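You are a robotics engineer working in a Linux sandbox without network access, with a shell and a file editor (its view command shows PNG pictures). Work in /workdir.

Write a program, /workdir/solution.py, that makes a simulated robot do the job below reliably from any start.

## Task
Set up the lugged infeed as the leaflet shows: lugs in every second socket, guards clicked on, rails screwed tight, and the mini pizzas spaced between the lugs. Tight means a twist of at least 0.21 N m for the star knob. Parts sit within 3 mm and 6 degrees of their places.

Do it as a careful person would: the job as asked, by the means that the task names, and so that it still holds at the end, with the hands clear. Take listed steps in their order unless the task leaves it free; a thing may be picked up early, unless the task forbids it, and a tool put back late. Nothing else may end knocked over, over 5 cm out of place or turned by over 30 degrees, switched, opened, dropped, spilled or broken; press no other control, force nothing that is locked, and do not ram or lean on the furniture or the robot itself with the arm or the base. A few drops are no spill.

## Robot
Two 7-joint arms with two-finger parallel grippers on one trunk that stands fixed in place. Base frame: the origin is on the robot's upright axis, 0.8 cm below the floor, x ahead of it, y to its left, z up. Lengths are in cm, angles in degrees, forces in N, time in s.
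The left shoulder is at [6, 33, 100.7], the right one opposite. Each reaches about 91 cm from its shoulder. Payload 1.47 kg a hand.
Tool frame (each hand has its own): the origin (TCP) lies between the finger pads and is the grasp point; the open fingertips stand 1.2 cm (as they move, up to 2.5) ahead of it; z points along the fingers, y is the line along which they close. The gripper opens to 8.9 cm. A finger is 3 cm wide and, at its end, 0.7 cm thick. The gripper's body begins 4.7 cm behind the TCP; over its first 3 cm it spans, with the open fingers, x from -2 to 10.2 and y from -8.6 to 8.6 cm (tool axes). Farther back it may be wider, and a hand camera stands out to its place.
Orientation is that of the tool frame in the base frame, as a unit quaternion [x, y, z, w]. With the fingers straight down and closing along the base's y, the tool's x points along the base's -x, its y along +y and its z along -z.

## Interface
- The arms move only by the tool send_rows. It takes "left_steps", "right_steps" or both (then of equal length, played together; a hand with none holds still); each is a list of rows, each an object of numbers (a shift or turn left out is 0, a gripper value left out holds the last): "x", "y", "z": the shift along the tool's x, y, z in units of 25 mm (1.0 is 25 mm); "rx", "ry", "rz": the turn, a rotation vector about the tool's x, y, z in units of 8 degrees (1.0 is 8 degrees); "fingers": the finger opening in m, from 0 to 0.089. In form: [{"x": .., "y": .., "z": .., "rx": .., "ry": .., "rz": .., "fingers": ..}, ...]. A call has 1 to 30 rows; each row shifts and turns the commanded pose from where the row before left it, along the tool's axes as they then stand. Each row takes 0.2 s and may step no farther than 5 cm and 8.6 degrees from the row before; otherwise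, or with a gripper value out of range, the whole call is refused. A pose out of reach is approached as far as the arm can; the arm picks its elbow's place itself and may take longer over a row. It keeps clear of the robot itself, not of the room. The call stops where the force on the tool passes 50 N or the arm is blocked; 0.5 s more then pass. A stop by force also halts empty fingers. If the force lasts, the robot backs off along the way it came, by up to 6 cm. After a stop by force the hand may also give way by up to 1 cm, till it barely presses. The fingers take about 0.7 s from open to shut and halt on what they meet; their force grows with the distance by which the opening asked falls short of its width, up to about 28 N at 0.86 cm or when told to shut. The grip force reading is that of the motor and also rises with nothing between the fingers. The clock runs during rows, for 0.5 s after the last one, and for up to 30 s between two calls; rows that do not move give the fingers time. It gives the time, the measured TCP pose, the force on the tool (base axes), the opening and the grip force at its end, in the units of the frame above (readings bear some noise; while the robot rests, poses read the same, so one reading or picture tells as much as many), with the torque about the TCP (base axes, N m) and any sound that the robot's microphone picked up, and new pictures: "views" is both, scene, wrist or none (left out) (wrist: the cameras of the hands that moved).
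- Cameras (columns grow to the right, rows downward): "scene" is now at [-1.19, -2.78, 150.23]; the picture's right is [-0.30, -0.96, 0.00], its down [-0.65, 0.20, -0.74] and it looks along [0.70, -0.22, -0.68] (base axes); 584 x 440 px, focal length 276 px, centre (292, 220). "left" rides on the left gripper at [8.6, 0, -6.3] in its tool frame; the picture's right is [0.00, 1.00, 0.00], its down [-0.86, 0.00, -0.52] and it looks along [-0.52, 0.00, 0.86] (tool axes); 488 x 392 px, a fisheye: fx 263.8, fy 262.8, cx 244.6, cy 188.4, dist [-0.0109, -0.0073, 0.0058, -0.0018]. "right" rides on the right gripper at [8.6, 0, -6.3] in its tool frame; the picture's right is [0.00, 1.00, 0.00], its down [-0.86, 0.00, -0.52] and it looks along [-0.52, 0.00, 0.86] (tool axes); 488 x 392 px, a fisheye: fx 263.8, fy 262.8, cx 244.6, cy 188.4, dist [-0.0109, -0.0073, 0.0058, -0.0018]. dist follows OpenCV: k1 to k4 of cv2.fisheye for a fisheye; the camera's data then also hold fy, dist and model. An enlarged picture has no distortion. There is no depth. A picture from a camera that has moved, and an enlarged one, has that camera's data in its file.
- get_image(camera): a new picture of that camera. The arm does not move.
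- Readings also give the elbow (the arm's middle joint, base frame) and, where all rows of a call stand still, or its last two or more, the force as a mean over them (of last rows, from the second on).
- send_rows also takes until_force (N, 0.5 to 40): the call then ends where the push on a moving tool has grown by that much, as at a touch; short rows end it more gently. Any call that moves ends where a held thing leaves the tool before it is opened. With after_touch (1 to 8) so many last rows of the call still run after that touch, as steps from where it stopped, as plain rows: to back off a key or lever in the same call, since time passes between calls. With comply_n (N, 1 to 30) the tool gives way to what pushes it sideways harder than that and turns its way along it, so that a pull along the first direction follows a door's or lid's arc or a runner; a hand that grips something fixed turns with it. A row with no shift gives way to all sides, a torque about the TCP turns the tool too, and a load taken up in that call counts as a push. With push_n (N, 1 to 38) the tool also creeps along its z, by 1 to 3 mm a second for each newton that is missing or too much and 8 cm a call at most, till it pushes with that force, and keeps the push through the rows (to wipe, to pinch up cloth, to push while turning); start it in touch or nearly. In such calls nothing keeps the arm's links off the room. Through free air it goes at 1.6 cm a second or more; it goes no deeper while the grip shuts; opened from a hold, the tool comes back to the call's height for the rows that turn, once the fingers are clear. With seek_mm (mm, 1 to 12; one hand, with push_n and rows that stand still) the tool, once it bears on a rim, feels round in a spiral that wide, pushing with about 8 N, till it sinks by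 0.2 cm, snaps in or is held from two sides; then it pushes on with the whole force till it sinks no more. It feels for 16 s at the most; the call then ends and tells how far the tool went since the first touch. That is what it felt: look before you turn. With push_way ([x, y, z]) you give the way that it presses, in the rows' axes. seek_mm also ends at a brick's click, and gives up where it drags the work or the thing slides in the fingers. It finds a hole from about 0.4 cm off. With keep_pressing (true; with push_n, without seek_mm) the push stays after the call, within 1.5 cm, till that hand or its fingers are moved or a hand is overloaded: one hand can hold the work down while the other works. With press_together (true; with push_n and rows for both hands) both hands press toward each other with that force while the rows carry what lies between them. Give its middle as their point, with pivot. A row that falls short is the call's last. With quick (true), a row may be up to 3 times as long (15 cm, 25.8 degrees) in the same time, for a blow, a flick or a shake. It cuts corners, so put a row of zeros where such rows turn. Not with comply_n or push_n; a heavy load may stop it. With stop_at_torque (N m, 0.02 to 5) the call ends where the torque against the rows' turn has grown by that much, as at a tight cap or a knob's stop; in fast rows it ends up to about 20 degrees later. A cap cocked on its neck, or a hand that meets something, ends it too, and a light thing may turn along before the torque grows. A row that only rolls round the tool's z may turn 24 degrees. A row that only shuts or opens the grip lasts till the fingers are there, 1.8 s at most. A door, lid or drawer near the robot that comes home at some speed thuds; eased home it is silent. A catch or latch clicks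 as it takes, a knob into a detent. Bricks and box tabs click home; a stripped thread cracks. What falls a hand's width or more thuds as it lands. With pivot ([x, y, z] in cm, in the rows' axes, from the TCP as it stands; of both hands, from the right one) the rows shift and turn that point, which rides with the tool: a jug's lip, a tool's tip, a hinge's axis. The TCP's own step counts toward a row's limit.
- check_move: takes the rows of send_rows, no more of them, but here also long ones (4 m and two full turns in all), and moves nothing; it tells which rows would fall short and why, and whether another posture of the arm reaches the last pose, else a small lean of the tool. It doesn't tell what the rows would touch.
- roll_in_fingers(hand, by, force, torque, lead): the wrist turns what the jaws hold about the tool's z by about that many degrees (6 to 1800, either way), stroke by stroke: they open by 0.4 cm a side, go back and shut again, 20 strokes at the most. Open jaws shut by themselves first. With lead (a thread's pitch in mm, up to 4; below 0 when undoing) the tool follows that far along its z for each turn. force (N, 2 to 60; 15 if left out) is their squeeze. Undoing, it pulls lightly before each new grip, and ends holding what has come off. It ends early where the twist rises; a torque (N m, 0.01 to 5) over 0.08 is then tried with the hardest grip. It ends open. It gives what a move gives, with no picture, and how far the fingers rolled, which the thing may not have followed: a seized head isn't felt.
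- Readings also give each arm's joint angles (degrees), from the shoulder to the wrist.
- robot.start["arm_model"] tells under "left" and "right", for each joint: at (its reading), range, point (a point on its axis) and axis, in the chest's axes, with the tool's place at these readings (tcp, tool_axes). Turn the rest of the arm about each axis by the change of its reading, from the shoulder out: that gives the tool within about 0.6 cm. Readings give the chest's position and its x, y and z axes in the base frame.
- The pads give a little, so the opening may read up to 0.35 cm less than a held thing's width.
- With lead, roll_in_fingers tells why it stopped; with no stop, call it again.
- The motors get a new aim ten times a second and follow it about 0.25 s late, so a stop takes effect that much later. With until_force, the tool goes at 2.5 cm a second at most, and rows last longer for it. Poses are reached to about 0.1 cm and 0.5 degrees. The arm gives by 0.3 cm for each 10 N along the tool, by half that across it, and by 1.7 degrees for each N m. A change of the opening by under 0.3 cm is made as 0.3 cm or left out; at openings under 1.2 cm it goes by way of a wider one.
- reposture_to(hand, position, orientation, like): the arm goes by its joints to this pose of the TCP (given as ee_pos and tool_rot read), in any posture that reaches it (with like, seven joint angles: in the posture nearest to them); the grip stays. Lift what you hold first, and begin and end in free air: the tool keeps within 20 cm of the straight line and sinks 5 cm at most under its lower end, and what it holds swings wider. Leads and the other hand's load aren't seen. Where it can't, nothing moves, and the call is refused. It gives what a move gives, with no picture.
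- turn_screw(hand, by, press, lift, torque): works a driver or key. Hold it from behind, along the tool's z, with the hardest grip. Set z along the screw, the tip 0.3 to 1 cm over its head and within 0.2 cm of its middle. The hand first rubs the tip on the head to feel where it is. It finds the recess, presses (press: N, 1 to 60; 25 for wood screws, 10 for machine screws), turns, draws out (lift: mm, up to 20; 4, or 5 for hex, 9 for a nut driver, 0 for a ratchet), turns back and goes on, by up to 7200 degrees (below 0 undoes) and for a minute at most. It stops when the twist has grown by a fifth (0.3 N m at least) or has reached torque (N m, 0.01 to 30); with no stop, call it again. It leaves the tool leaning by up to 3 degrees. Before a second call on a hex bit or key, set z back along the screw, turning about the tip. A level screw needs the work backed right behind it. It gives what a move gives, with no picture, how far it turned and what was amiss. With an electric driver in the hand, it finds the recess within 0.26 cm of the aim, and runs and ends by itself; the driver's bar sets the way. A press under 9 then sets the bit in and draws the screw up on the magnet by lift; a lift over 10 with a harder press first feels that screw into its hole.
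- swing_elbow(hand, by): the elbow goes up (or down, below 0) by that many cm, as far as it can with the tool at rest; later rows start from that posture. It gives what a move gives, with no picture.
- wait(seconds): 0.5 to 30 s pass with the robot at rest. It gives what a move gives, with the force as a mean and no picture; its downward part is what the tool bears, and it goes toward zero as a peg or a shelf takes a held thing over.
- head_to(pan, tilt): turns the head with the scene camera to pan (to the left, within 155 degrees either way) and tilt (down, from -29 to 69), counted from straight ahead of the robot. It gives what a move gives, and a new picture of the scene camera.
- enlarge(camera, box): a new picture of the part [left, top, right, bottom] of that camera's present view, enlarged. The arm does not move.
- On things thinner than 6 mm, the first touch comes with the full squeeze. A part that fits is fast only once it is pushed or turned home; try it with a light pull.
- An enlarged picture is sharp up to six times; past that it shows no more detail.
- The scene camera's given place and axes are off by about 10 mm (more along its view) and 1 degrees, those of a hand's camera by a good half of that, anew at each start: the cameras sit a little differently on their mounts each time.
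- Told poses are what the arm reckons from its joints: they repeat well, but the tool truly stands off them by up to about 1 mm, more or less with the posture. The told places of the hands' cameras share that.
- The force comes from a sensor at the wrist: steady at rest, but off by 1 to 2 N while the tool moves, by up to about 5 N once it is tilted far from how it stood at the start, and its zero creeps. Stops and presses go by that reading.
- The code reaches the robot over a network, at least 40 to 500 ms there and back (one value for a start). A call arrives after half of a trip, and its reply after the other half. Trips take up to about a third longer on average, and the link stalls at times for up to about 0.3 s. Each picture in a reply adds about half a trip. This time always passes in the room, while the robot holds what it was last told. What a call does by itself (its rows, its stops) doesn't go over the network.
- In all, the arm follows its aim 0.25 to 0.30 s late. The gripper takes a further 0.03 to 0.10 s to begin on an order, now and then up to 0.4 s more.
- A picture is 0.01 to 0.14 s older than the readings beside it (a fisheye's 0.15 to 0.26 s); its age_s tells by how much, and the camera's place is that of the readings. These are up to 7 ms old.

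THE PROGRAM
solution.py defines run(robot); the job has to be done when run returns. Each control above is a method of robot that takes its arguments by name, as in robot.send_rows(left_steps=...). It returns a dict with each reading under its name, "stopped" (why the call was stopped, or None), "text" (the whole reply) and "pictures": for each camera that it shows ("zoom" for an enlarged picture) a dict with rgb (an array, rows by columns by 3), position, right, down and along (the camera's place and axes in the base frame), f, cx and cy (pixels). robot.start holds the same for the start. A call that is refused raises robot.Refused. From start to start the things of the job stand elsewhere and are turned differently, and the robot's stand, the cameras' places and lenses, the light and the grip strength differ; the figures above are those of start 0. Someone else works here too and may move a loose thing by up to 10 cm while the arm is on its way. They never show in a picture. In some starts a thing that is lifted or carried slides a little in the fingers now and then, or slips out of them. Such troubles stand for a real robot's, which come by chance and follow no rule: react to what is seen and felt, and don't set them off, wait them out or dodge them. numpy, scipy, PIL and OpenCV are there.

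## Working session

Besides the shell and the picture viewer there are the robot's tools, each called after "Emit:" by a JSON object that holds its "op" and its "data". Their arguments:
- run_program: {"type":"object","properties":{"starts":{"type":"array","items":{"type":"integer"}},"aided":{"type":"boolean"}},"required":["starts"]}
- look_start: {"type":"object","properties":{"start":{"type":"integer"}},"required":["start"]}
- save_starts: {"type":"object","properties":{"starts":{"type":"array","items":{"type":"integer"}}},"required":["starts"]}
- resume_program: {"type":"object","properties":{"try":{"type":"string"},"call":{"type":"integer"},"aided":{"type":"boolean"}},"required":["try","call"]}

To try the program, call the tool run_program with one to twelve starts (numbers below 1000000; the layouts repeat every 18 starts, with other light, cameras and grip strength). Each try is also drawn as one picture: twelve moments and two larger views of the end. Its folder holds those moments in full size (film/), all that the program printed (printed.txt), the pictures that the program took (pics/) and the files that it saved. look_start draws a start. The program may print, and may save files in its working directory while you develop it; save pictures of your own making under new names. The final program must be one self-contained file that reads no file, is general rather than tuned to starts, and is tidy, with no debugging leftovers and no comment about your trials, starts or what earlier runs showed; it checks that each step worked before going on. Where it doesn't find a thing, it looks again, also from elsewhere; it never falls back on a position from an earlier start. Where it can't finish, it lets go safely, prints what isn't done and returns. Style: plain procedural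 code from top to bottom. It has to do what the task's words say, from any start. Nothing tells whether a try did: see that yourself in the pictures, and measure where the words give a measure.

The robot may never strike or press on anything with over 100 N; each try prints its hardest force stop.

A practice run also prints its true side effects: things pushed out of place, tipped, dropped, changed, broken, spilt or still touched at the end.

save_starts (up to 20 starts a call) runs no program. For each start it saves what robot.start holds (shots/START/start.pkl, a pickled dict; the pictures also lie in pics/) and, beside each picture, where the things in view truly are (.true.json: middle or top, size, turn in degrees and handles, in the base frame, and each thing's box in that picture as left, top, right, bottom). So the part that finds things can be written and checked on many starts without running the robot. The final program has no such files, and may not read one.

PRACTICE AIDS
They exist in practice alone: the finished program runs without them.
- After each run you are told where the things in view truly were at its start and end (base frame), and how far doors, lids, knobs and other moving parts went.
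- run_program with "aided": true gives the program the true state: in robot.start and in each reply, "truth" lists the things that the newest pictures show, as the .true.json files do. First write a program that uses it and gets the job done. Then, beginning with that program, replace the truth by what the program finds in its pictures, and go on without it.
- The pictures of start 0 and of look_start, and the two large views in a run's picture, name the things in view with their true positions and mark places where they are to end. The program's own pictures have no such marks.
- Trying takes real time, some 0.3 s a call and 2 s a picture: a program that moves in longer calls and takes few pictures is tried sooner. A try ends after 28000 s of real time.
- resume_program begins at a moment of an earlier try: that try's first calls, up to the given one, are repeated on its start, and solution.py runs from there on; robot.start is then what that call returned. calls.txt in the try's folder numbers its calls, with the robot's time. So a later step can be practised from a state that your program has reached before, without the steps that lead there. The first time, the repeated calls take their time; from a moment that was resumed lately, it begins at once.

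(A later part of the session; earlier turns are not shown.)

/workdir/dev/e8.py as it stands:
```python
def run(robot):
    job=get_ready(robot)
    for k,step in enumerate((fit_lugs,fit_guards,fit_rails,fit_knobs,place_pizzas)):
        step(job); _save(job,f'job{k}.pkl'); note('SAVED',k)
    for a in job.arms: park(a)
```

```bash
cd /workdir && wc -l src/*.py dev/e8.py dev/hooks.py && cat src/a_base.py src/e_plan.py
```

```text
  316 src/a_base.py
  154 src/b_views.py
  137 src/c_bed.py
  226 src/d_parts.py
  173 src/e_plan.py
  226 src/f_handle.py
  138 src/g_rails.py
   47 src/x_run.py
    5 dev/e8.py
   87 dev/hooks.py
 1509 total
"""Sets up the lugged infeed: lugs, guards, rails with their star knobs, then the pizzas.

Lengths are in cm, angles in degrees, poses are 4 x 4 matrices in the base frame.
The bed frame lies on top of the middle socket: x along the chain, y away from the robot.
A part's frame lies in the middle of its foot, with z up when it stands as it is fitted.
"""
import re
from contextlib import suppress
from functools import cache
from itertools import product
from types import SimpleNamespace

import cv2
import numpy as np
from numpy.linalg import inv, norm
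from scipy import ndimage
from scipy.optimize import least_squares
from scipy.spatial.transform import Rotation

# The infeed, in the bed frame.
WORK_HEIGHT = 80.0
TABLE_COLOUR = np.array([92.0, 101.0, 110.0])
TABLE_Z = -4.7
DECK_Z = 0.3
LUG_SEAT = -1.4
BED_HALF = (31.1, 8.45)
SOCKET_XS = np.arange(-25.0, 26.0, 5.0)
BLOCK_X = 28.9
STUD_X, STUD_Y, STUD_TOP = 15.0, 6.55, 1.6
RAIL_Y = 3.8
HOVER, CARRY_HEIGHT, SWING_HEIGHT = 4.0, 4.8, 9.5
KNOB_SEAT, KNOB_TRAVEL, THREAD_PITCH = 0.72, 0.75, 0.125
SNUG, TIGHT = 0.24, 0.36
PIZZA_GRIP = 4.65

# The robot.
SHOULDERS = {"left": (6.0, 33.0, 100.7), "right": (6.0, -33.0, 100.7)}
UPPER_ARM, FOREARM, WRIST_BACK, WRIST_SIDE = 29.77, 35.12, 24.7, 7.6
MAX_STRETCH = 64.0
FULL_OPENING = 8.9
UP = np.array([0.0, 0.0, 1.0])


class Mishap(Exception):
    """One attempt went wrong; another may work."""


class Unfinished(Exception):
    """A step of the job could not be done."""


# ---------------------------------------------------------------- poses

def wrap(angle, period=360.0):
    return (angle + period / 2) % period - period / 2


def frame(position=(0, 0, 0), turn=(0, 0, 0)):
    """The pose at a position, turned by a rotation vector."""
    pose = np.eye(4)
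    pose[:3, :3] = cv2.Rodrigues(np.radians(np.array(turn, float)))[0]
    pose[:3, 3] = position
    return pose


def upright(position, yaw=0.0):
    return frame(position, (0, 0, yaw))


def shifted(pose, shift):
    return frame(shift) @ pose


def raised(pose, height):
    return shifted(pose, height * UP)


def turned(pose, turn, about):
    """The pose turned by a rotation vector (base axes) about a point."""
    return frame(about, turn) @ frame(-np.asarray(about)) @ pose


def apply(pose, points):
    return np.asarray(points, float) @ pose[:3, :3].T + pose[:3, 3]


def turn_of(pose):
    return Rotation.from_matrix(pose[:3, :3]).as_rotvec(degrees=True)


def bearing(vector):
    return np.degrees(np.arctan2(vector[1], vector[0]))


def yaw_of(pose):
    return bearing(pose[:3, 0])


def tilt_of(pose):
    return np.degrees(np.arccos(np.clip(pose[2, 2], -1, 1)))


def lean(tilt, toward):
    """The rotation vector that swings hanging fingers out toward a bearing."""
    return tilt * np.array([np.sin(np.radians(toward)), -np.cos(np.radians(toward)), 0.0])


def tool_pose(position, heading, swing=(0, 0, 0)):
    """Fingers down, with the camera side toward the heading, then swung."""
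    return frame(position, swing) @ upright((0, 0, 0), heading) @ np.diag([1.0, -1.0, -1.0, 1.0])


def heading_and_swing(pose):
    axis = np.cross(-UP, pose[:3, 2])
    swing = axis / max(norm(axis), 1e-9) * np.degrees(np.arctan2(norm(axis), -pose[2, 2]))
    return yaw_of(frame(turn=-swing) @ pose), swing


def box(x, y, z):
    """The corners of a box; a single number is a half width."""
    return np.array(list(product(*[(-s, s) if np.isscalar(s) else s for s in (x, y, z)])), float)


# ---------------------------------------------------------------- moving an arm

def make_arm(robot, name):
    arm = SimpleNamespace(robot=robot, name=name, shoulder=np.array(SHOULDERS[name]),
                          lens=robot.start["pictures"][name], mount=np.eye(4), parked=False)
    arm.gain = np.ones(3)
    arm.side = 1 if name == "right" else -1
    arm.sounds, arm.width = "", None
    take_readings(arm, robot.start)
    arm.aim = arm.pose
    arm.camera = inv(arm.pose) @ told_pose(arm.lens)
    return arm


def take_readings(arm, reply):
    turn = Rotation.from_quat(reply[arm.name + "_tool_rot"]).as_rotvec(degrees=True)
    arm.pose = frame(reply[arm.name + "_ee_pos"], turn)
    arm.force = np.array(reply[arm.name + "_wrist_force"])
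    arm.torque = np.array(reply[arm.name + "_torque"])
    arm.opening = reply[arm.name + "_opening"]
    arm.squeeze = reply[arm.name + "_grip_force"]
    arm.joints = reply[arm.name + "_joint angles"]
    arm.stopped = reply["stopped"]
    arm.sounds += "".join(row for row in reply["text"].splitlines() if row.startswith("heard"))


def tip_ahead(opening):
    """How far the fingertips stand ahead of the TCP."""
    return np.sqrt(5.5 ** 2 - (opening / 2 - 0.9) ** 2) - 3.0


def outward(arm, point):
    return bearing(point - arm.shoulder)


def stretch(arm, pose):
    """The least distance from shoulder to wrist with the tool at this pose."""
    to_wrist = apply(pose, (0, 0, -WRIST_BACK)) - arm.shoulder
    along = to_wrist @ pose[:3, 2]
    return np.hypot(along, norm(to_wrist - along * pose[:3, 2]) - WRIST_SIDE)


def reaches(arm, *poses):
    return all(stretch(arm, pose) <= MAX_STRETCH for pose in poses)


def within_reach(arm, pose):
    """The pose, leant outward as little as the arm needs to get there."""
    position = pose[:3, 3]
    options = [turned(pose, lean(tilt, outward(arm, position)), position) for tilt in range(60)]
    return min(options, key=lambda option: max(stretch(arm, option), MAX_STRETCH + 0.1))


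def line(start, end, step=3.5, spin=None):
    """Poses in steps of a row from one pose to another; spin is the change of heading."""
    (heading, swing), (last_heading, last_swing) = heading_and_swing(start), heading_and_swing(end)
    spin = wrap(last_heading - heading) if spin is None else spin
    way = end[:3, 3] - start[:3, 3]
    count = int(np.ceil(max(1, norm(way) / step, (abs(spin) + norm(last_swing - swing)) / 8.3)))
    return [tool_pose(start[:3, 3] + t * way, heading + t * spin, swing + t * (last_swing - swing))
            for t in np.arange(1, count + 1) / count]


def holds(arm):
    """Whether the part that the hand took is still between its fingers."""
    return arm.width is not None and abs(arm.opening - arm.width) < 0.7 and arm.squeeze > 0.8


def check_hold(arm):
    if arm.width is not None and not holds(arm):
        raise Mishap("the part is not in the fingers")


def send(arm, poses, opening=None, **options):
    """Drives the tool through the poses, a row each. False if the arm was stopped."""
    path = [arm.aim] + poses[:30]
    steps = [inv(a) @ b for a, b in zip(path, path[1:])]
    rows = [dict(zip(("x", "y", "z", "rx", "ry", "rz"),
                     np.r_[step[:3, 3] / 2.5, turn_of(step) / 8].round(6).tolist()))
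            for step in steps]
    if opening is not None:
        rows[0]["fingers"] = round(float(np.clip(opening, 0, FULL_OPENING)) / 100, 5)
    take_readings(arm, arm.robot.send_rows(**{arm.name + "_steps": rows}, **options))
    arm.parked = False
    arm.aim = arm.pose if arm.stopped or "push_n" in options else path[-1]
    rest = poses[30:]
    if "left the tool" in (arm.stopped or ""):
        # A light grip that settles is also reported as a loss, so the fingers are asked again.
        row = int((re.findall(r"row (\d+)", arm.stopped) or [len(rows)])[0])
        take_readings(arm, arm.robot.wait(seconds=0.5))
        rest = line(arm.aim, poses[row - 1], 0.4) + poses[row:]
    check_hold(arm)
    return not arm.stopped and (not rest or send(arm, rest, **options))


def move(arm, pose, step=3.5, **options):
    return send(arm, line(arm.aim, pose, step), **options)


def grip(arm, opening):
    send(arm, [arm.aim], opening)


def is_at(arm, pose, distance=0.14, angle=0.7):
    miss = inv(pose) @ arm.pose
    return norm(miss[:3, 3]) < distance and norm(turn_of(miss)) < angle


def settle(arm, pose):
    """Moves to a pose in free air, and makes up for what the arm stays off it."""
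    for _ in range(3):
        if not move(arm, pose):
            raise Mishap(arm.stopped)
        if is_at(arm, pose):
            return
        arm.aim = arm.pose
    if not is_at(arm, pose, 0.4, 1.5):
        raise Mishap("the arm did not get there")


def posture(arm, pose):
    """Rough joint angles for a pose, with the elbow straight above the line to the wrist."""
    wrist = apply(pose, (0, 0, -WRIST_BACK)) - arm.shoulder
    fingers = pose[:3, 2] @ upright((0, 0, 0), bearing(wrist))[:3, :3]
    tilt = np.arctan2(fingers[0], -fingers[2])
    up, out = wrist[2] - WRIST_SIDE * np.sin(tilt), norm(wrist[:2]) - WRIST_SIDE * np.cos(tilt)
    span = np.clip(np.hypot(up, out), 10, MAX_STRETCH)
    upper, fore = (np.degrees(np.arccos((a ** 2 + span ** 2 - b ** 2) / (2 * a * span)))
                   for a, b in ((UPPER_ARM, FOREARM), (FOREARM, UPPER_ARM)))
    shoulder, elbow = bearing((up, out)) - upper - 10.2, upper + fore + 23.0
    roll = np.clip(wrap(bearing(wrist) - heading_and_swing(pose)[0]), -170, 170)
    return np.array([arm.side * bearing(wrist), shoulder, 0, elbow, 0,
                     180 - np.degrees(tilt) - shoulder - elbow, arm.side * roll])


def swing_to(arm, pose):
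    """Goes to a pose by the joints, which also brings the elbow back up."""
    take_readings(arm, arm.robot.reposture_to(
        hand=arm.name, position=pose[:3, 3].tolist(), like=posture(arm, pose).tolist(),
        orientation=Rotation.from_matrix(pose[:3, :3]).as_quat().tolist()))
    arm.parked = False
    arm.aim = pose if is_at(arm, pose) else arm.pose
    if arm.stopped:
        raise Mishap(arm.stopped)


def wrist_spin(arm, pose):
    """The change of heading toward a pose that keeps the last joint inside its range."""
    ways = [outward(arm, end[:3, 3]) for end in (arm.aim, pose)]
    rolls = [wrap(heading_and_swing(end)[0] - way) for end, way in zip((arm.aim, pose), ways)]
    spin = rolls[1] - rolls[0] + wrap(ways[1] - ways[0])
    return wrap(spin) if abs(wrap(spin)) < 20 else spin


def lifted(arm, pose, height):
    """The pose raised until all of the gripper is this high over the sockets."""
    lowest = apply(pose, np.concatenate(gripper_solids(3.0)))[:, 2].min()
    return raised(pose, max(0.0, arm.bed[2, 3] + height - lowest))


def travel(arm, pose, height, step=3.0):
    """Goes straight up, across at a height and down to the pose."""
    start, end = lifted(arm, arm.aim, height), lifted(arm, pose, height)
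    corners = line(arm.aim, start, step) + line(start, end, step, wrist_spin(arm, pose))
    corners = [arm.aim] + [within_reach(arm, corner) for corner in corners]
    if not send(arm, [row for a, b in zip(corners, corners[1:]) for row in line(a, b, step + 0.01)]):
        raise Mishap(arm.stopped)
    if abs(arm.joints[2]) > 50 or not is_at(arm, arm.aim, 1, 3):
        swing_to(arm, corners[-1])
    settle(arm, pose)


def park(arm):
    """Puts an empty hand out of the way, beside the robot."""
    if not arm.parked:
        heading = outward(arm, arm.bed[:3, 3]) - 80 * arm.side
        move(arm, within_reach(arm, lifted(arm, arm.aim, SWING_HEIGHT)))
        swing_to(arm, tool_pose(apply(upright(arm.shoulder, heading), (48, 0, 0)), heading))
        arm.parked = True


def go(arm, pose, opening):
    """Brings an empty hand to a pose above the work."""
    park(arm.other)
    if is_at(arm, pose, 15, 30):
        travel(arm, within_reach(arm, lifted(arm, pose, CARRY_HEIGHT)), CARRY_HEIGHT)
    else:
        move(arm, within_reach(arm, lifted(arm, arm.aim, SWING_HEIGHT)))
        swing_to(arm, within_reach(arm, lifted(arm, pose, SWING_HEIGHT)))
    if abs(arm.opening - opening) > 0.2:
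        grip(arm, opening)
    if not is_at(arm, pose):
        settle(arm, pose)


# ---------------------------------------------------------------- choosing grasps

HEADINGS = np.arange(0, 360, 15)
PITCHES = (0, 4, -4, 8, -8, 12, -12, 16, -16, 22, -22, 30, -30, 38, -38, 52, 60)


def grasp_of(kind, heading, pitch):
    """How the tool holds a part from a heading in the part's frame, or None if it can't."""
    slant = ahead = 1.5 * np.sin(np.radians(pitch))
    if kind.righted and heading % 180 == 0:
        width, room, tips, ahead = kind.width, 1.2, max(kind.middle - abs(slant), 0.25), 0
    elif pitch > 40:
        return None
    elif kind is LUG and heading % 180 == 90:
        width, room, tips = 1.0, 1.3, 2.6
    elif kind is GUARD and heading % 90 == 0:
        width, room, tips = 4.0 if heading % 180 else 5.0, 1.2, 0.5
    elif kind is KNOB:
        width, room, tips = 3.08, 1.3, 1.35
    elif kind is PIZZA and abs(pitch) < 20:
        width, room, tips = 5.4, 0.5, 0.3
    else:
        return None
    pose = tool_pose((ahead, 0, tips + abs(slant)), 0, lean(pitch, 0)) @ frame((0, 0, -tip_ahead(width)))
    return SimpleNamespace(pose=upright((0, 0, 0), heading) @ pose, width=width, opening=width + room)


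@cache
def gripper_points(opening):
    """Points all over the lower faces of the gripper."""
    steps = [np.linspace(0, 1, count)[:, None] for count in (5, 9)]
    points = []
    for solid in gripper_solids(opening):
        corners = solid[np.lexsort(solid.T)]
        a, b, c, _ = corners[-4:]
        share = steps[int(norm(b - a) > 5)]
        points += [a + share * (b - a) + across * (c - a) for across in share]
        points += [low + share * (high - low) for low, high in zip(corners[-4:], corners[:4])]
    return np.concatenate(points)


def obstacles(job, but=None):
    """All that stands on the table, as columns: pose, half size, corner radius, top."""
    columns = [(np.eye(4), BED_HALF, 0, DECK_Z)] + job.fixtures
    for x, y in product((-1, 1), repeat=2):
        columns += [(upright((x * STUD_X, y * STUD_Y, 0)), (0, 0), 0.4, STUD_TOP),
                    (upright((x * 26, y * 9, 0)), (2, 1.3), 0, TABLE_Z + 0.8),
                    (upright((x * BLOCK_X, y, 0)), (1.65, 1.15), 0, 1.5)]
    for part in job.parts:
        if part is not but:
            points = apply(part.pose, np.concatenate(part.kind.solids))
            centre, size, yaw = cv2.minAreaRect(np.float32(points[:, :2]))
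            radius = min(size) / 2 * part.kind.round
            half = np.maximum(np.array(size) / 2, part.kind is RAIL) - radius
            columns.append((upright((*centre, 0), yaw), half, radius, points[:, 2].max()))
    return columns


def clearance(columns, points):
    """How far sideways the points (bed frame) stay from all columns that are as high as they."""
    least = 5.0 if points[:, 2].min() > TABLE_Z else -1.0
    for pose, half, radius, top in columns:
        low = points[points[:, 2] < top + 0.2, :2]
        if len(low):
            gaps = np.abs((low - pose[:2, 3]) @ pose[:2, :2]) - half
            least = min(least, norm(np.maximum(gaps, 0), axis=1).min() - radius)
    return least


def effort(arm, tool, hover=HOVER):
    """How awkward it is for an arm to work with the tool at a pose in the bed frame."""
    pose = arm.bed @ tool
    if tilt_of(pose) < 115 or not reaches(arm, pose, raised(pose, hover)):
        return np.inf
    roll = abs(wrap(heading_and_swing(pose)[0] - outward(arm, pose[:3, 3])))
    cramped = norm((apply(pose, (0, 0, -WRIST_BACK)) - arm.shoulder)[:2]) < 17
    return np.inf if roll > 165 or cramped else roll / 30


def grasp_costs(job, part, pose):
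    """The cost of holding the part at a pose, by arm, heading and pitch."""
    columns = [column for column in obstacles(job, part)
               if distance(column[0], pose) < 14 + max(column[1])]
    costs = np.full((len(job.arms), len(HEADINGS), len(PITCHES)), np.inf)
    for (h, heading), (p, pitch) in product(enumerate(HEADINGS), enumerate(PITCHES)):
        grasp = grasp_of(part.kind, heading, pitch)
        efforts = np.array([effort(arm, pose @ grasp.pose) if grasp else np.inf for arm in job.arms])
        if efforts.min() < np.inf:
            room = clearance(columns, apply(pose @ grasp.pose, gripper_points(grasp.opening)))
            if room > 0.15:
                costs[:, h, p] = efforts + 40 * max(0, 0.8 - room)
    return costs


def strokes_of(costs):
    """How far a knob can be turned clockwise from each grasp, in whole lobes."""
    free = np.cumprod([np.roll(np.isfinite(costs), k, axis=1) for k in range(1, 21)], axis=0)
    return free.sum(0) // 4 * 60


def best_leg(job, kind, start_costs, end, end_costs):
    """The cheapest way for one hand to take a part and set it down at the end pose."""
    own = np.abs(PITCHES) * (1 + (kind is PIZZA)) + np.abs(wrap(HEADINGS, 60))[:, None] * (kind is KNOB)
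    shifts = range(0, len(HEADINGS), 1 if kind.round else kind.symmetry // 15)
    totals = np.array([start_costs + own + np.roll(end_costs, -k, axis=1) for k in shifts])
    s, a, h, p = np.unravel_index(totals.argmin(), totals.shape)
    return SimpleNamespace(cost=totals.min(), arm=job.arms[a], grasp=grasp_of(kind, HEADINGS[h], PITCHES[p]),
                           end=end @ upright((0, 0, 0), 15 * shifts[s]), final=False,
                           index=(a, (h + shifts[s]) % len(HEADINGS), p))


def stopovers(job, part, kind):
    """Free places where a part can wait, lying as a kind, for the other hand or another grasp."""
    if kind.righted:
        places = [upright((x, y, z), yaw) for x, (y, z), yaw in
                  product((-21, -8, 0, 8, 21), ((-5.3, DECK_Z), (-15, TABLE_Z)), (0, 180))]
    else:
        places = {"lug": [upright((x, 0, LUG_SEAT)) for x in (0, -10, 10)],
                  "guard": [upright((x, -5.3, DECK_Z), 90) for x in (-8, 0, 8)],
                  "knob": [upright((x, -STUD_Y, DECK_Z)) for x in (-8, 0, 8)],
                  "pizza": [upright((x, 0, DECK_Z)) for x in (0, -10, 10)]}[kind.name]
    columns = obstacles(job, part)[1:]
    return [place for place in places if clearance(columns, apply(place, np.concatenate(kind.solids))) > 0]


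def cheapest(legs):
    return min(legs, key=lambda leg: leg.cost, default=SimpleNamespace(cost=np.inf))


def righting_leg(job, part, start):
    """The leg that stands a fallen part up, once it has been laid out where that can be done."""
    kind = part.kind
    ends = [place @ upright((0, 0, 0), yaw) @ inv(kind.fall) for place in stopovers(job, part, kind.righted)
            for yaw in range(0, 360, 180 if kind.righted is LUG else 90)]
    ends = [(end, grasp_costs(job, part, end)) for end in ends]

    def onward(costs):
        return cheapest(best_leg(job, kind, costs, *end) for end in ends)

    if part.placed and onward(start).cost < np.inf:
        return onward(start)
    legs = []
    for place in stopovers(job, part, kind):
        middle = grasp_costs(job, part, place)
        legs.append(best_leg(job, kind, start, place, middle))
        legs[-1].cost += onward(middle).cost + 0.2 * distance(place, part.pose)
    return cheapest(legs)


def route(job, part, goal, failures=0):
    """The next leg of a part's way: straight to the goal, or to a stopover.

    After failures, the grasps are shuffled more and more, so that the same one isn't tried forever.
    """
    start = grasp_costs(job, part, part.pose)
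    start += np.random.default_rng(failures).uniform(0, 20 * max(failures - 1, 0), start.shape)
    if part.kind.righted:
        return righting_leg(job, part, start)
    end = grasp_costs(job, part, goal)
    strokes = strokes_of(end)
    if part.kind is KNOB:
        end = np.where(strokes > 0, end + 2000 / np.maximum(strokes, 1), np.inf)
    best = best_leg(job, part.kind, start, goal, end)
    best.final, best.stroke = True, strokes[best.index]
    for place in stopovers(job, part, part.kind) if best.cost > end.min() + 35 else ():
        middle = grasp_costs(job, part, place)
        leg = best_leg(job, part.kind, start, place, middle)
        leg.cost += 25 + best_leg(job, part.kind, middle, goal, end).cost - 2 * min(middle.min(), 30)
        if leg.cost < best.cost - 100 * part.placed * best.final:
            best = leg
    return best
```

```bash
cd /workdir && cat src/f_handle.py src/x_run.py dev/e8.py dev/hooks.py dev/ed.py dev/build.sh
```

```text
# ---------------------------------------------------------------- handling the small parts

def inspect(arm, part):
    """Measures a part again from close by; one that doesn't suit its level may lie on something."""
    low, high = bounds(part.kind)
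    guess = arm.bed @ part.pose
    view = seen_at(look_closely(arm, apply(guess, box(*zip(low - 1, high + 1)))), arm.bed, part.pose[2, 3])
    quality, pose = measure(view, part.kind, guess)
    if quality < 0.7:
        loose_quality, loose_pose = measure(view, part.kind, pose, (1, 1, 20, 1.5, 20, 20))
        if loose_quality > quality + 0.15:
            quality, pose = loose_quality - 0.1, loose_pose
    if quality < 0.55:
        raise Mishap(f"the {part.kind.name} is not where it was")
    part.pose = inv(arm.bed) @ pose


def close_on(arm, width, opening=0.0):
    """Shuts the fingers on a part that keeps them this far apart."""
    grip(arm, opening)
    arm.width = width
    check_hold(arm)


def release(arm, opening):
    arm.width = None
    grip(arm, opening)


def squared(held, kind):
    """A part's pose in the tool frame once the jaws have centred it and turned it square."""
    turn = 0 if kind is PIZZA else wrap(bearing(held[1, :3]) - 90, 60 if kind is KNOB else 90)
    return shifted(held @ upright((0, 0, 0), turn), (0, -held[1, 3], 0))


def pick(arm, part, grasp):
    """Takes hold of a part; gives its pose in the tool frame."""
    hover = grasp.pose @ frame((0, 0, -HOVER))
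    go(arm, within_reach(arm, arm.bed @ part.pose @ hover), grasp.opening + 0.6 * (part.kind is PIZZA))
    inspect(arm, part)
    pose = arm.bed @ part.pose
    settle(arm, pose @ hover)
    if not move(arm, pose @ grasp.pose, 0.4, until_force=6):
        raise Mishap("the fingers met something")
    close_on(arm, *((PIZZA_GRIP, PIZZA_GRIP) if part.kind is PIZZA else (grasp.width, 0)))
    return squared(inv(arm.pose) @ pose, part.kind)


def carry(arm, part, tool):
    """Lifts the held part and brings it over a pose of the tool."""
    if not move(arm, raised(arm.aim, 2.5), 0.5, until_force=15):
        raise Mishap(f"the {part.kind.name} is stuck")
    hanging = 1.9 if part.kind.name == "lug" else 0.5
    travel(arm, within_reach(arm, raised(tool, HOVER)), CARRY_HEIGHT + hanging)


def lower(arm, tool, force=4, beyond=0.25):
    """Lowers the tool until what it holds bears on something; gives its height over the pose."""
    move(arm, raised(tool, -beyond), 0.15, until_force=force)
    return arm.pose[2, 3] - tool[2, 3]


def feel_in(arm, tool, rim, slack, force, turns=(0,)):
    """Taps around a pose until the held part sinks past a rim this high above it.

    The taps lie on a grid of shifts and turns, and follow the place that went deepest.
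    """
    untried = list(product(range(-5, 6), range(-5, 6), turns))
    best, lowest = np.zeros(3), np.inf
    if not move(arm, raised(tool, rim + 0.4), 0.45, until_force=8):
        raise Mishap("something is in the way")
    for _ in range(30):
        untried.sort(key=lambda trial: norm(trial - best) + 0.2 * norm(trial) + 0.01 * trial[1])
        trial = np.array(untried.pop(0))
        place = shifted(turned(tool, 0.4 * trial[2] * UP, tool[:3, 3]), arm.bed[:3, :2] @ trial[:2] * 0.13)
        settle(arm, raised(place, rim + 0.4))
        height = lower(arm, place, force)
        if height < slack:
            return
        if height < lowest - 0.06:
            best, lowest = trial, height
        move(arm, raised(place, rim + 0.4))
    raise Mishap("the part did not go in")


def let_go(arm, opening):
    release(arm, opening)
    move(arm, arm.aim @ frame((0, 0, -HOVER)), 1.5)


def press_guard(arm, guard):
    """Presses a guard down with the shut fingertips until it clicks."""
    heading, swing = heading_and_swing(arm.aim)
    top = apply(arm.bed @ guard, (0, 0, 2 + 1.5 * np.sin(np.radians(norm(swing)))))
    tool = tool_pose(top, heading, swing) @ frame((0, 0, -tip_ahead(2)))
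    for force in (30, 38, 38):
        if "snap" in arm.sounds or "click" in arm.sounds:
            break
        grip(arm, 2)
        settle(arm, raised(tool, 1.4))
        lower(arm, tool)
        send(arm, [arm.aim] * 12, push_n=force, push_way=(-tool[2, :3]).tolist())
        move(arm, raised(arm.aim, HOVER), 1)
    if "snap" not in arm.sounds and "click" not in arm.sounds:
        raise Mishap("the guard did not click")
    grip(arm, 6.2)


def twist(arm, axis, angle, step=23.9, **options):
    """Turns the tool about an upright axis; an upright tool turns about its own."""
    leaning = norm(heading_and_swing(arm.aim)[1]) > 1.5
    count = int(np.ceil(abs(angle) / (min(step, 8.4) if leaning else step)))
    return send(arm, [turned(arm.aim, a * UP, axis) if leaning else arm.aim @ upright((0, 0, 0), -a)
                      for a in np.linspace(0, angle, count + 1)[1:]], **options)


def held_twist(arm):
    """The mean of several readings of the torque with which the knob resists."""
    return np.mean([arm.robot.wait(seconds=0.5)[arm.name + "_torque"][2] for _ in range(6)])


def screw_knob(arm, leg):
    """Screws the held knob down its stud, stroke by stroke, and in small steps once it resists.

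    It is done when the twist reads TIGHT, or has read SNUG and the lobes push the pads apart.
    """
    tool, axis = arm.bed @ leg.end @ leg.grasp.pose, (arm.bed @ leg.end)[:3, 3]
    strokes, careful, best, narrowest = 0, 0, 0.0, arm.opening
    while strokes * leg.stroke < 9 * 360:
        done = (heading_and_swing(tool)[0] - heading_and_swing(arm.aim)[0] + 20) % 360 - 20
        if done > leg.stroke - 2:
            strokes += 1
            if strokes == 1 + 400 // leg.stroke and move(arm, raised(arm.aim, 0.9), 0.15, until_force=7):
                raise Mishap("the knob did not catch the thread")
            release(arm, leg.grasp.opening)
            twist(arm, axis, done)
            settle(arm, raised(tool, max(0, KNOB_TRAVEL - THREAD_PITCH * strokes * leg.stroke / 360)))
            close_on(arm, leg.grasp.width)
            move(arm, raised(arm.aim, -0.15))
            narrowest = min(narrowest, arm.opening)
        elif careful:
            twist(arm, axis, -4, 2)
            careful, best = careful - 1, max(best, held_twist(arm))
            if best > TIGHT or (best > SNUG and arm.opening > narrowest + 0.13):
                return
        elif not twist(arm, axis, done - leg.stroke, 23.9 if (strokes + 1) * leg.stroke < 1700 else 8,
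                       stop_at_torque=0.12):
            careful = 15
    raise Mishap("the knob did not get tight")


def put(arm, part, held, leg):
    """Carries the held part to the leg's end, and fits it there or sets it down."""
    kind, end, tool = part.kind, leg.end, arm.bed @ leg.end @ inv(held)
    if kind.round:
        tool = arm.bed @ end @ leg.grasp.pose
        tool = shifted(tool, (arm.bed @ end - tool @ held)[:3, 3])
    if tilt_of(end) > 45:
        kind, end, held = kind.righted, end @ kind.fall, held @ kind.fall
    on_stud = kind is KNOB and leg.final and distance(part.pose, end) < 0.6
    if not on_stud:
        carry(arm, part, tool)
    arm.sounds = ""
    if kind is LUG:
        feel_in(arm, tool, -LUG_SEAT, 0.5, 10)
    elif kind is GUARD and leg.final:
        feel_in(arm, tool, 1.1, 0.5, 10)
    elif not on_stud:
        rest = raised(tool, KNOB_TRAVEL * (kind is KNOB and leg.final))
        if move(arm, raised(rest, 0.6), 0.4, until_force=4):
            settle(arm, raised(rest, 0.5))
            lower(arm, rest, 3, 0.1 if kind is PIZZA else 0.4)
    if kind is KNOB and leg.final:
        screw_knob(arm, leg)
    part.kind, part.placed = kind, True
    part.pose = upright(end[:3, 3], yaw_of(inv(arm.bed) @ arm.pose @ held))
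    let_go(arm, leg.grasp.opening)
    if kind is GUARD and leg.final:
        press_guard(arm, end)


def set_down(arm):
    """Lowers whatever the hand still holds until it rests on something, and lets go."""
    if holds(arm):
        arm.width = None
        move(arm, raised(arm.aim, TABLE_Z + 2 - (inv(arm.bed) @ arm.aim)[2, 3]), 0.3, until_force=3)
    let_go(arm, max(arm.opening + 1.2, 2.3))


def recover(job, arm, part, trouble):
    """Frees the hand after a mishap and looks for the part where the hand last had it."""
    print(f"Trying again, since {trouble}.")
    if holds(arm) and part.kind is not RAIL:
        with suppress(Mishap, job.robot.Refused):
            x, _, z = (inv(arm.bed) @ arm.aim)[:3, 3]
            spot = apply(arm.bed, (np.clip(x, -9, 9), -5.3 if part.kind.name != "pizza" else -15, z))
            carry(arm, part, shifted(arm.aim, spot - arm.aim[:3, 3]))
    x, y = (part.pose if part.kind is RAIL else inv(arm.bed) @ arm.pose)[:2, 3]
    set_down(arm)
    job.parts = [other for other in job.parts if other is not part]
    job.astray = part.kind.name
    look_over(job, x, y)


def fit(job, kind, goal, topping=None):
    """Brings a part of a kind to its goal and checks that it sits there."""
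    failures = 0
    for _ in range(14):
        part = find(job, kind, goal, topping)
        leg = route(job, part, goal, failures)
        if leg.cost == np.inf:
            job.parts = [other for other in job.parts if other is not part]
            continue
        try:
            put(leg.arm, part, pick(leg.arm, part, leg.grasp), leg)
            inspect(leg.arm, part)
        except (Mishap, job.robot.Refused) as trouble:
            failures += 1
            recover(job, leg.arm, part, trouble)
            continue
        if leg.final and norm((part.pose - goal)[:3, 3]) < (0.17 if kind is PIZZA else 0.4):
            part.pose, part.fitted = goal, True
            return
    raise Unfinished(f"a {kind.name} could not be fitted")


# ---------------------------------------------------------------- the job

def get_ready(robot):
    """Finds and measures the infeed, and surveys the parts around it."""
    left, right = arms = [make_arm(robot, name) for name in SHOULDERS]
    left.other, right.other = right, left
    left.bed = right.bed = find_bed(robot, arms)
    job = SimpleNamespace(robot=robot, parts=[], fixtures=[], arms=[], astray=None)
    for arm in (right, left):
        if norm((apply(arm.bed, (10 * arm.side, 0, 0)) - arm.shoulder)[:2]) < 80:
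            calibrate(arm)
            job.arms.append(arm)
    for x, y in LOOKOUTS[6::-1]:
        look_over(job, x, y)
    return job


def fit_lugs(job):
    find(job, LUG, np.eye(4))
    lugs = np.array([part.pose[:3, 3] for part in job.parts if part.kind is LUG])
    middle, half = (lugs.max(0) + lugs.min(0)) / 2, np.ptp(lugs, axis=0)[:2] / 2 + 2.6
    job.fixtures.append((upright(middle), half, 0, TABLE_Z + 2))
    for x in SOCKET_XS[::-2]:
        fit(job, LUG, upright((x, 0, LUG_SEAT)))


def fit_guards(job):
    for x in (BLOCK_X, -BLOCK_X):
        fit(job, GUARD, upright((x, 0, DECK_Z)))


def fit_rails(job):
    near_side = nearest_arm(job, (0, 0, 0)).side
    fit_rail(job, upright((0, RAIL_Y, DECK_Z), 180), near_side)
    fit_rail(job, upright((0, -RAIL_Y, DECK_Z)), -near_side)


def fit_knobs(job):
    for x, y in product((STUD_X, -STUD_X), (STUD_Y, -STUD_Y)):
        fit(job, KNOB, upright((x, y, KNOB_SEAT)))


def place_pizzas(job):
    for x in SOCKET_XS[1::2]:
        fit(job, PIZZA, upright((x, 0, DECK_Z)), "spinach" if x % 20 else "pepperoni")
def run(robot):
    job=get_ready(robot)
    for k,step in enumerate((fit_lugs,fit_guards,fit_rails,fit_knobs,place_pizzas)):
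        step(job); _save(job,f'job{k}.pkl'); note('SAVED',k)
    for a in job.arms: park(a)


# ==== DEV HOOKS
import pickle as _pk, time as _tm, traceback as _tb, builtins as _bi
np.set_printoptions(suppress=True,precision=2,linewidth=220)
class _S: t=0; n=0; depth=0; truth=None; f=None; job=None; views=0
def note(*a):
    if _S.f is None: _S.f=open('log.txt','w')
    _bi.print(f'{_S.n:4d} {_S.t:6.0f} '+' '*_S.depth,*a,file=_S.f,flush=True)
def print(*a): note('PRINT',*a); _bi.print(_S.n,*a)
def _p(P): return f'({P[0,3]:.2f},{P[1,3]:.2f},{P[2,3]:.2f} y{yaw_of(P):.1f} t{tilt_of(P):.1f})'
def _f(x):
    if isinstance(x,np.ndarray): return _p(x) if x.shape==(4,4) else (str(x) if x.size<8 else 'arr')
    if isinstance(x,SimpleNamespace):
        if hasattr(x,'name'): return x.name
        if hasattr(x,'kind'): return x.kind.name+_p(x.pose)
        if hasattr(x,'grasp'): return f'leg[{x.arm.name} c{x.cost:.0f} {_f(x.grasp)} end{_p(x.end)} {x.final} {getattr(x,"stroke","")}]'
        if hasattr(x,'pinch'): return f'rleg[{x.way.__name__} {x.arm.name} {x.pinch.middle[0]} c{x.pinch.cost} r{x.pinch.roll} end{_p(x.end)}]'
        if hasattr(x,'width'): return f'grasp{_p(x.pose)}'
        return '.'
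    if isinstance(x,(float,np.floating)): return f'{x:.2f}'
    if isinstance(x,tuple): return '('+','.join(map(_f,x))+')'
    if isinstance(x,list): return f'list{len(x)}'
    return str(x)[:40]
def _state(a): return f'at{_p(inv(a.bed)@a.pose)} F{a.force@a.bed[:3,:3]} T{a.torque@a.bed[:3,:3]} w{a.opening} g{a.squeeze} J{np.round(a.joints).astype(int)}'
def _wrap(name,state=False,pre=False,post=None):
    g=globals()
    if name not in g: return
    fn=g[name]
    def w(*a,**k):
        args=' '.join(map(_f,a))+' '+' '.join(f'{q}={_f(v)}' for q,v in k.items())
        if pre: note('>',name,args)
        _S.depth+=1
        try: r=fn(*a,**k)
        finally: _S.depth-=1
        if not pre or r is not None: note(name,'' if pre else args,'->',_f(r),_state(a[0]) if state else '')
        if post: post(r,*a)
        return r
    g[name]=w
class _R:
    def __init__(s,r): s.r=r; s.start=r.start; s.Refused=r.Refused
    def __getattr__(s,n):
        def call(**k):
            _S.n+=1
            try: r=getattr(s.r,n)(**k)
            except s.r.Refused as e: note('REFUSED',n,e); raise
            _S.t=r.get('time',_S.t); _S.truth=r.get('truth',_S.truth)
            h=[l for l in r['text'].splitlines() if l.startswith('heard')]
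            if h: note('HEARD',h)
            if r['stopped'] and 'as much as was asked' not in r['stopped']: note('STOP',r['stopped'][:150])
            return r
        return call
def _save(job,name):
    arms=[{k:v for k,v in vars(a).items() if k not in('robot','other')} for a in (job.arms[0],job.arms[0].other)]
    _pk.dump(dict(arms=arms,n=len(job.arms),fixtures=job.fixtures,parts=[dict(vars(p),kind=p.kind.name) for p in job.parts]),open(name,'wb'))
def _view(v,arm,pic):
    _pk.dump(dict(n=_S.n,hand=arm.name,mount=arm.mount,gain=arm.gain,bed=arm.bed,camera=arm.camera,opening=arm.opening,truth=_S.truth,pic=dict(pic,rgb=cv2.imencode('.png',pic['rgb'])[1])),open('views.pkl','ab'))
def _truth(r,arm,part,*a):
    note('    now',_f(part))
    T=[t for t in _S.truth or [] if part.kind.name in t['name']]
    if T:
        t=min(T,key=lambda t:norm(t['centre']-(arm.bed@part.pose)[:3,3])); note('    true',apply(inv(arm.bed),t['centre']),round(t['yaw']-yaw_of(arm.bed),1),t['tilt'])
_hv=hand_view
def hand_view(arm,pic):
    v=_hv(arm,pic); _view(v,arm,pic); return v
_ms=measure
def measure(*a,**k):
    r=_ms(*a,**k); _S.q=r[0]; return r
for _n in ('fit','pick','put','press_guard','screw_knob','fit_rail','drag_rail','carry_rail','seat_rail','pinch_rail'): _wrap(_n,pre=True)
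for _n in ('lower','twist','close_on','travel','go','let_go'): _wrap(_n,state=True)
for _n in ('route','find_bed','bed_in_scene','held_twist'): _wrap(_n)
_wrap('survey_rail',post=lambda r,*a:(note('    q',round(_S.q,2)),_truth(r,*a)))
_wrap('inspect',post=lambda r,*a:(note('    q',round(_S.q,2)),_truth(r,*a)))
_wrap('adjust',post=lambda r,a,S:note('    ',[len(s[1]) for s in S],a.mount[:3,3],turn_of(a.mount),_p(a.bed),round(yaw_of(a.bed),2)))
_wrap('look_over',post=lambda r,job,*a:note('    parts',*[_f(p) for p in job.parts if not p.fitted]))
_carry=carry
def carry(arm,part,tool):
    held=inv(arm.pose)@arm.bed@part.pose; _carry(arm,part,tool)
    if _S.truth and part.kind.righted is None:
        look_closely(arm,apply(arm.pose@held,box(3,3,(0,4))))
        T=[t for t in _S.truth if part.kind.name in t['name'] and norm(t['centre']-arm.pose[:3,3])<6]
        if T: note('INHAND',apply(inv(arm.pose),T[0]['centre'])-apply(held,(0,0,bounds(part.kind)[1][2]/2)),T[0]['tilt'])
_run=run
def run(robot):
    try: _run(_R(robot))
    except Exception: note(_tb.format_exc()); raise
    note('END cpu',round(_tm.process_time()))
A,B,C,D,E,F,G,X=('/workdir/src/'+n+'.py' for n in ('a_base','b_views','c_bed','d_parts','e_plan','f_handle','g_rails','x_run')); H='/workdir/dev/hooks.py'
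def sub(f,a,b,c=1):
    s=open(f).read(); assert a in s,(f,a); open(f,'w').write(s.replace(a,b) if c==0 else s.replace(a,b,c))
def redef(f,name,text):
    import re
    s=open(f).read(); m=re.search(r'^def '+name+r'\(.*?(?=^\S|\Z)',s[:]+'',re.S|re.M)
    i=m.start(); n=re.search(r'\n\n\n(?=\S)|\n*\Z',s[i:]); j=i+n.start()
    open(f,'w').write(s[:i]+text.strip('\n')+s[j:] if text else s[:i]+s[j:].lstrip('\n'))
#!/bin/bash
cd /workdir; cat src/[a-y]_*.py "$@" dev/hooks.py > solution.py; python3 -c "import ast;ast.parse(open('solution.py').read())"; python3 -m pyflakes solution.py 2>/dev/null | head; wc -l solution.py
```

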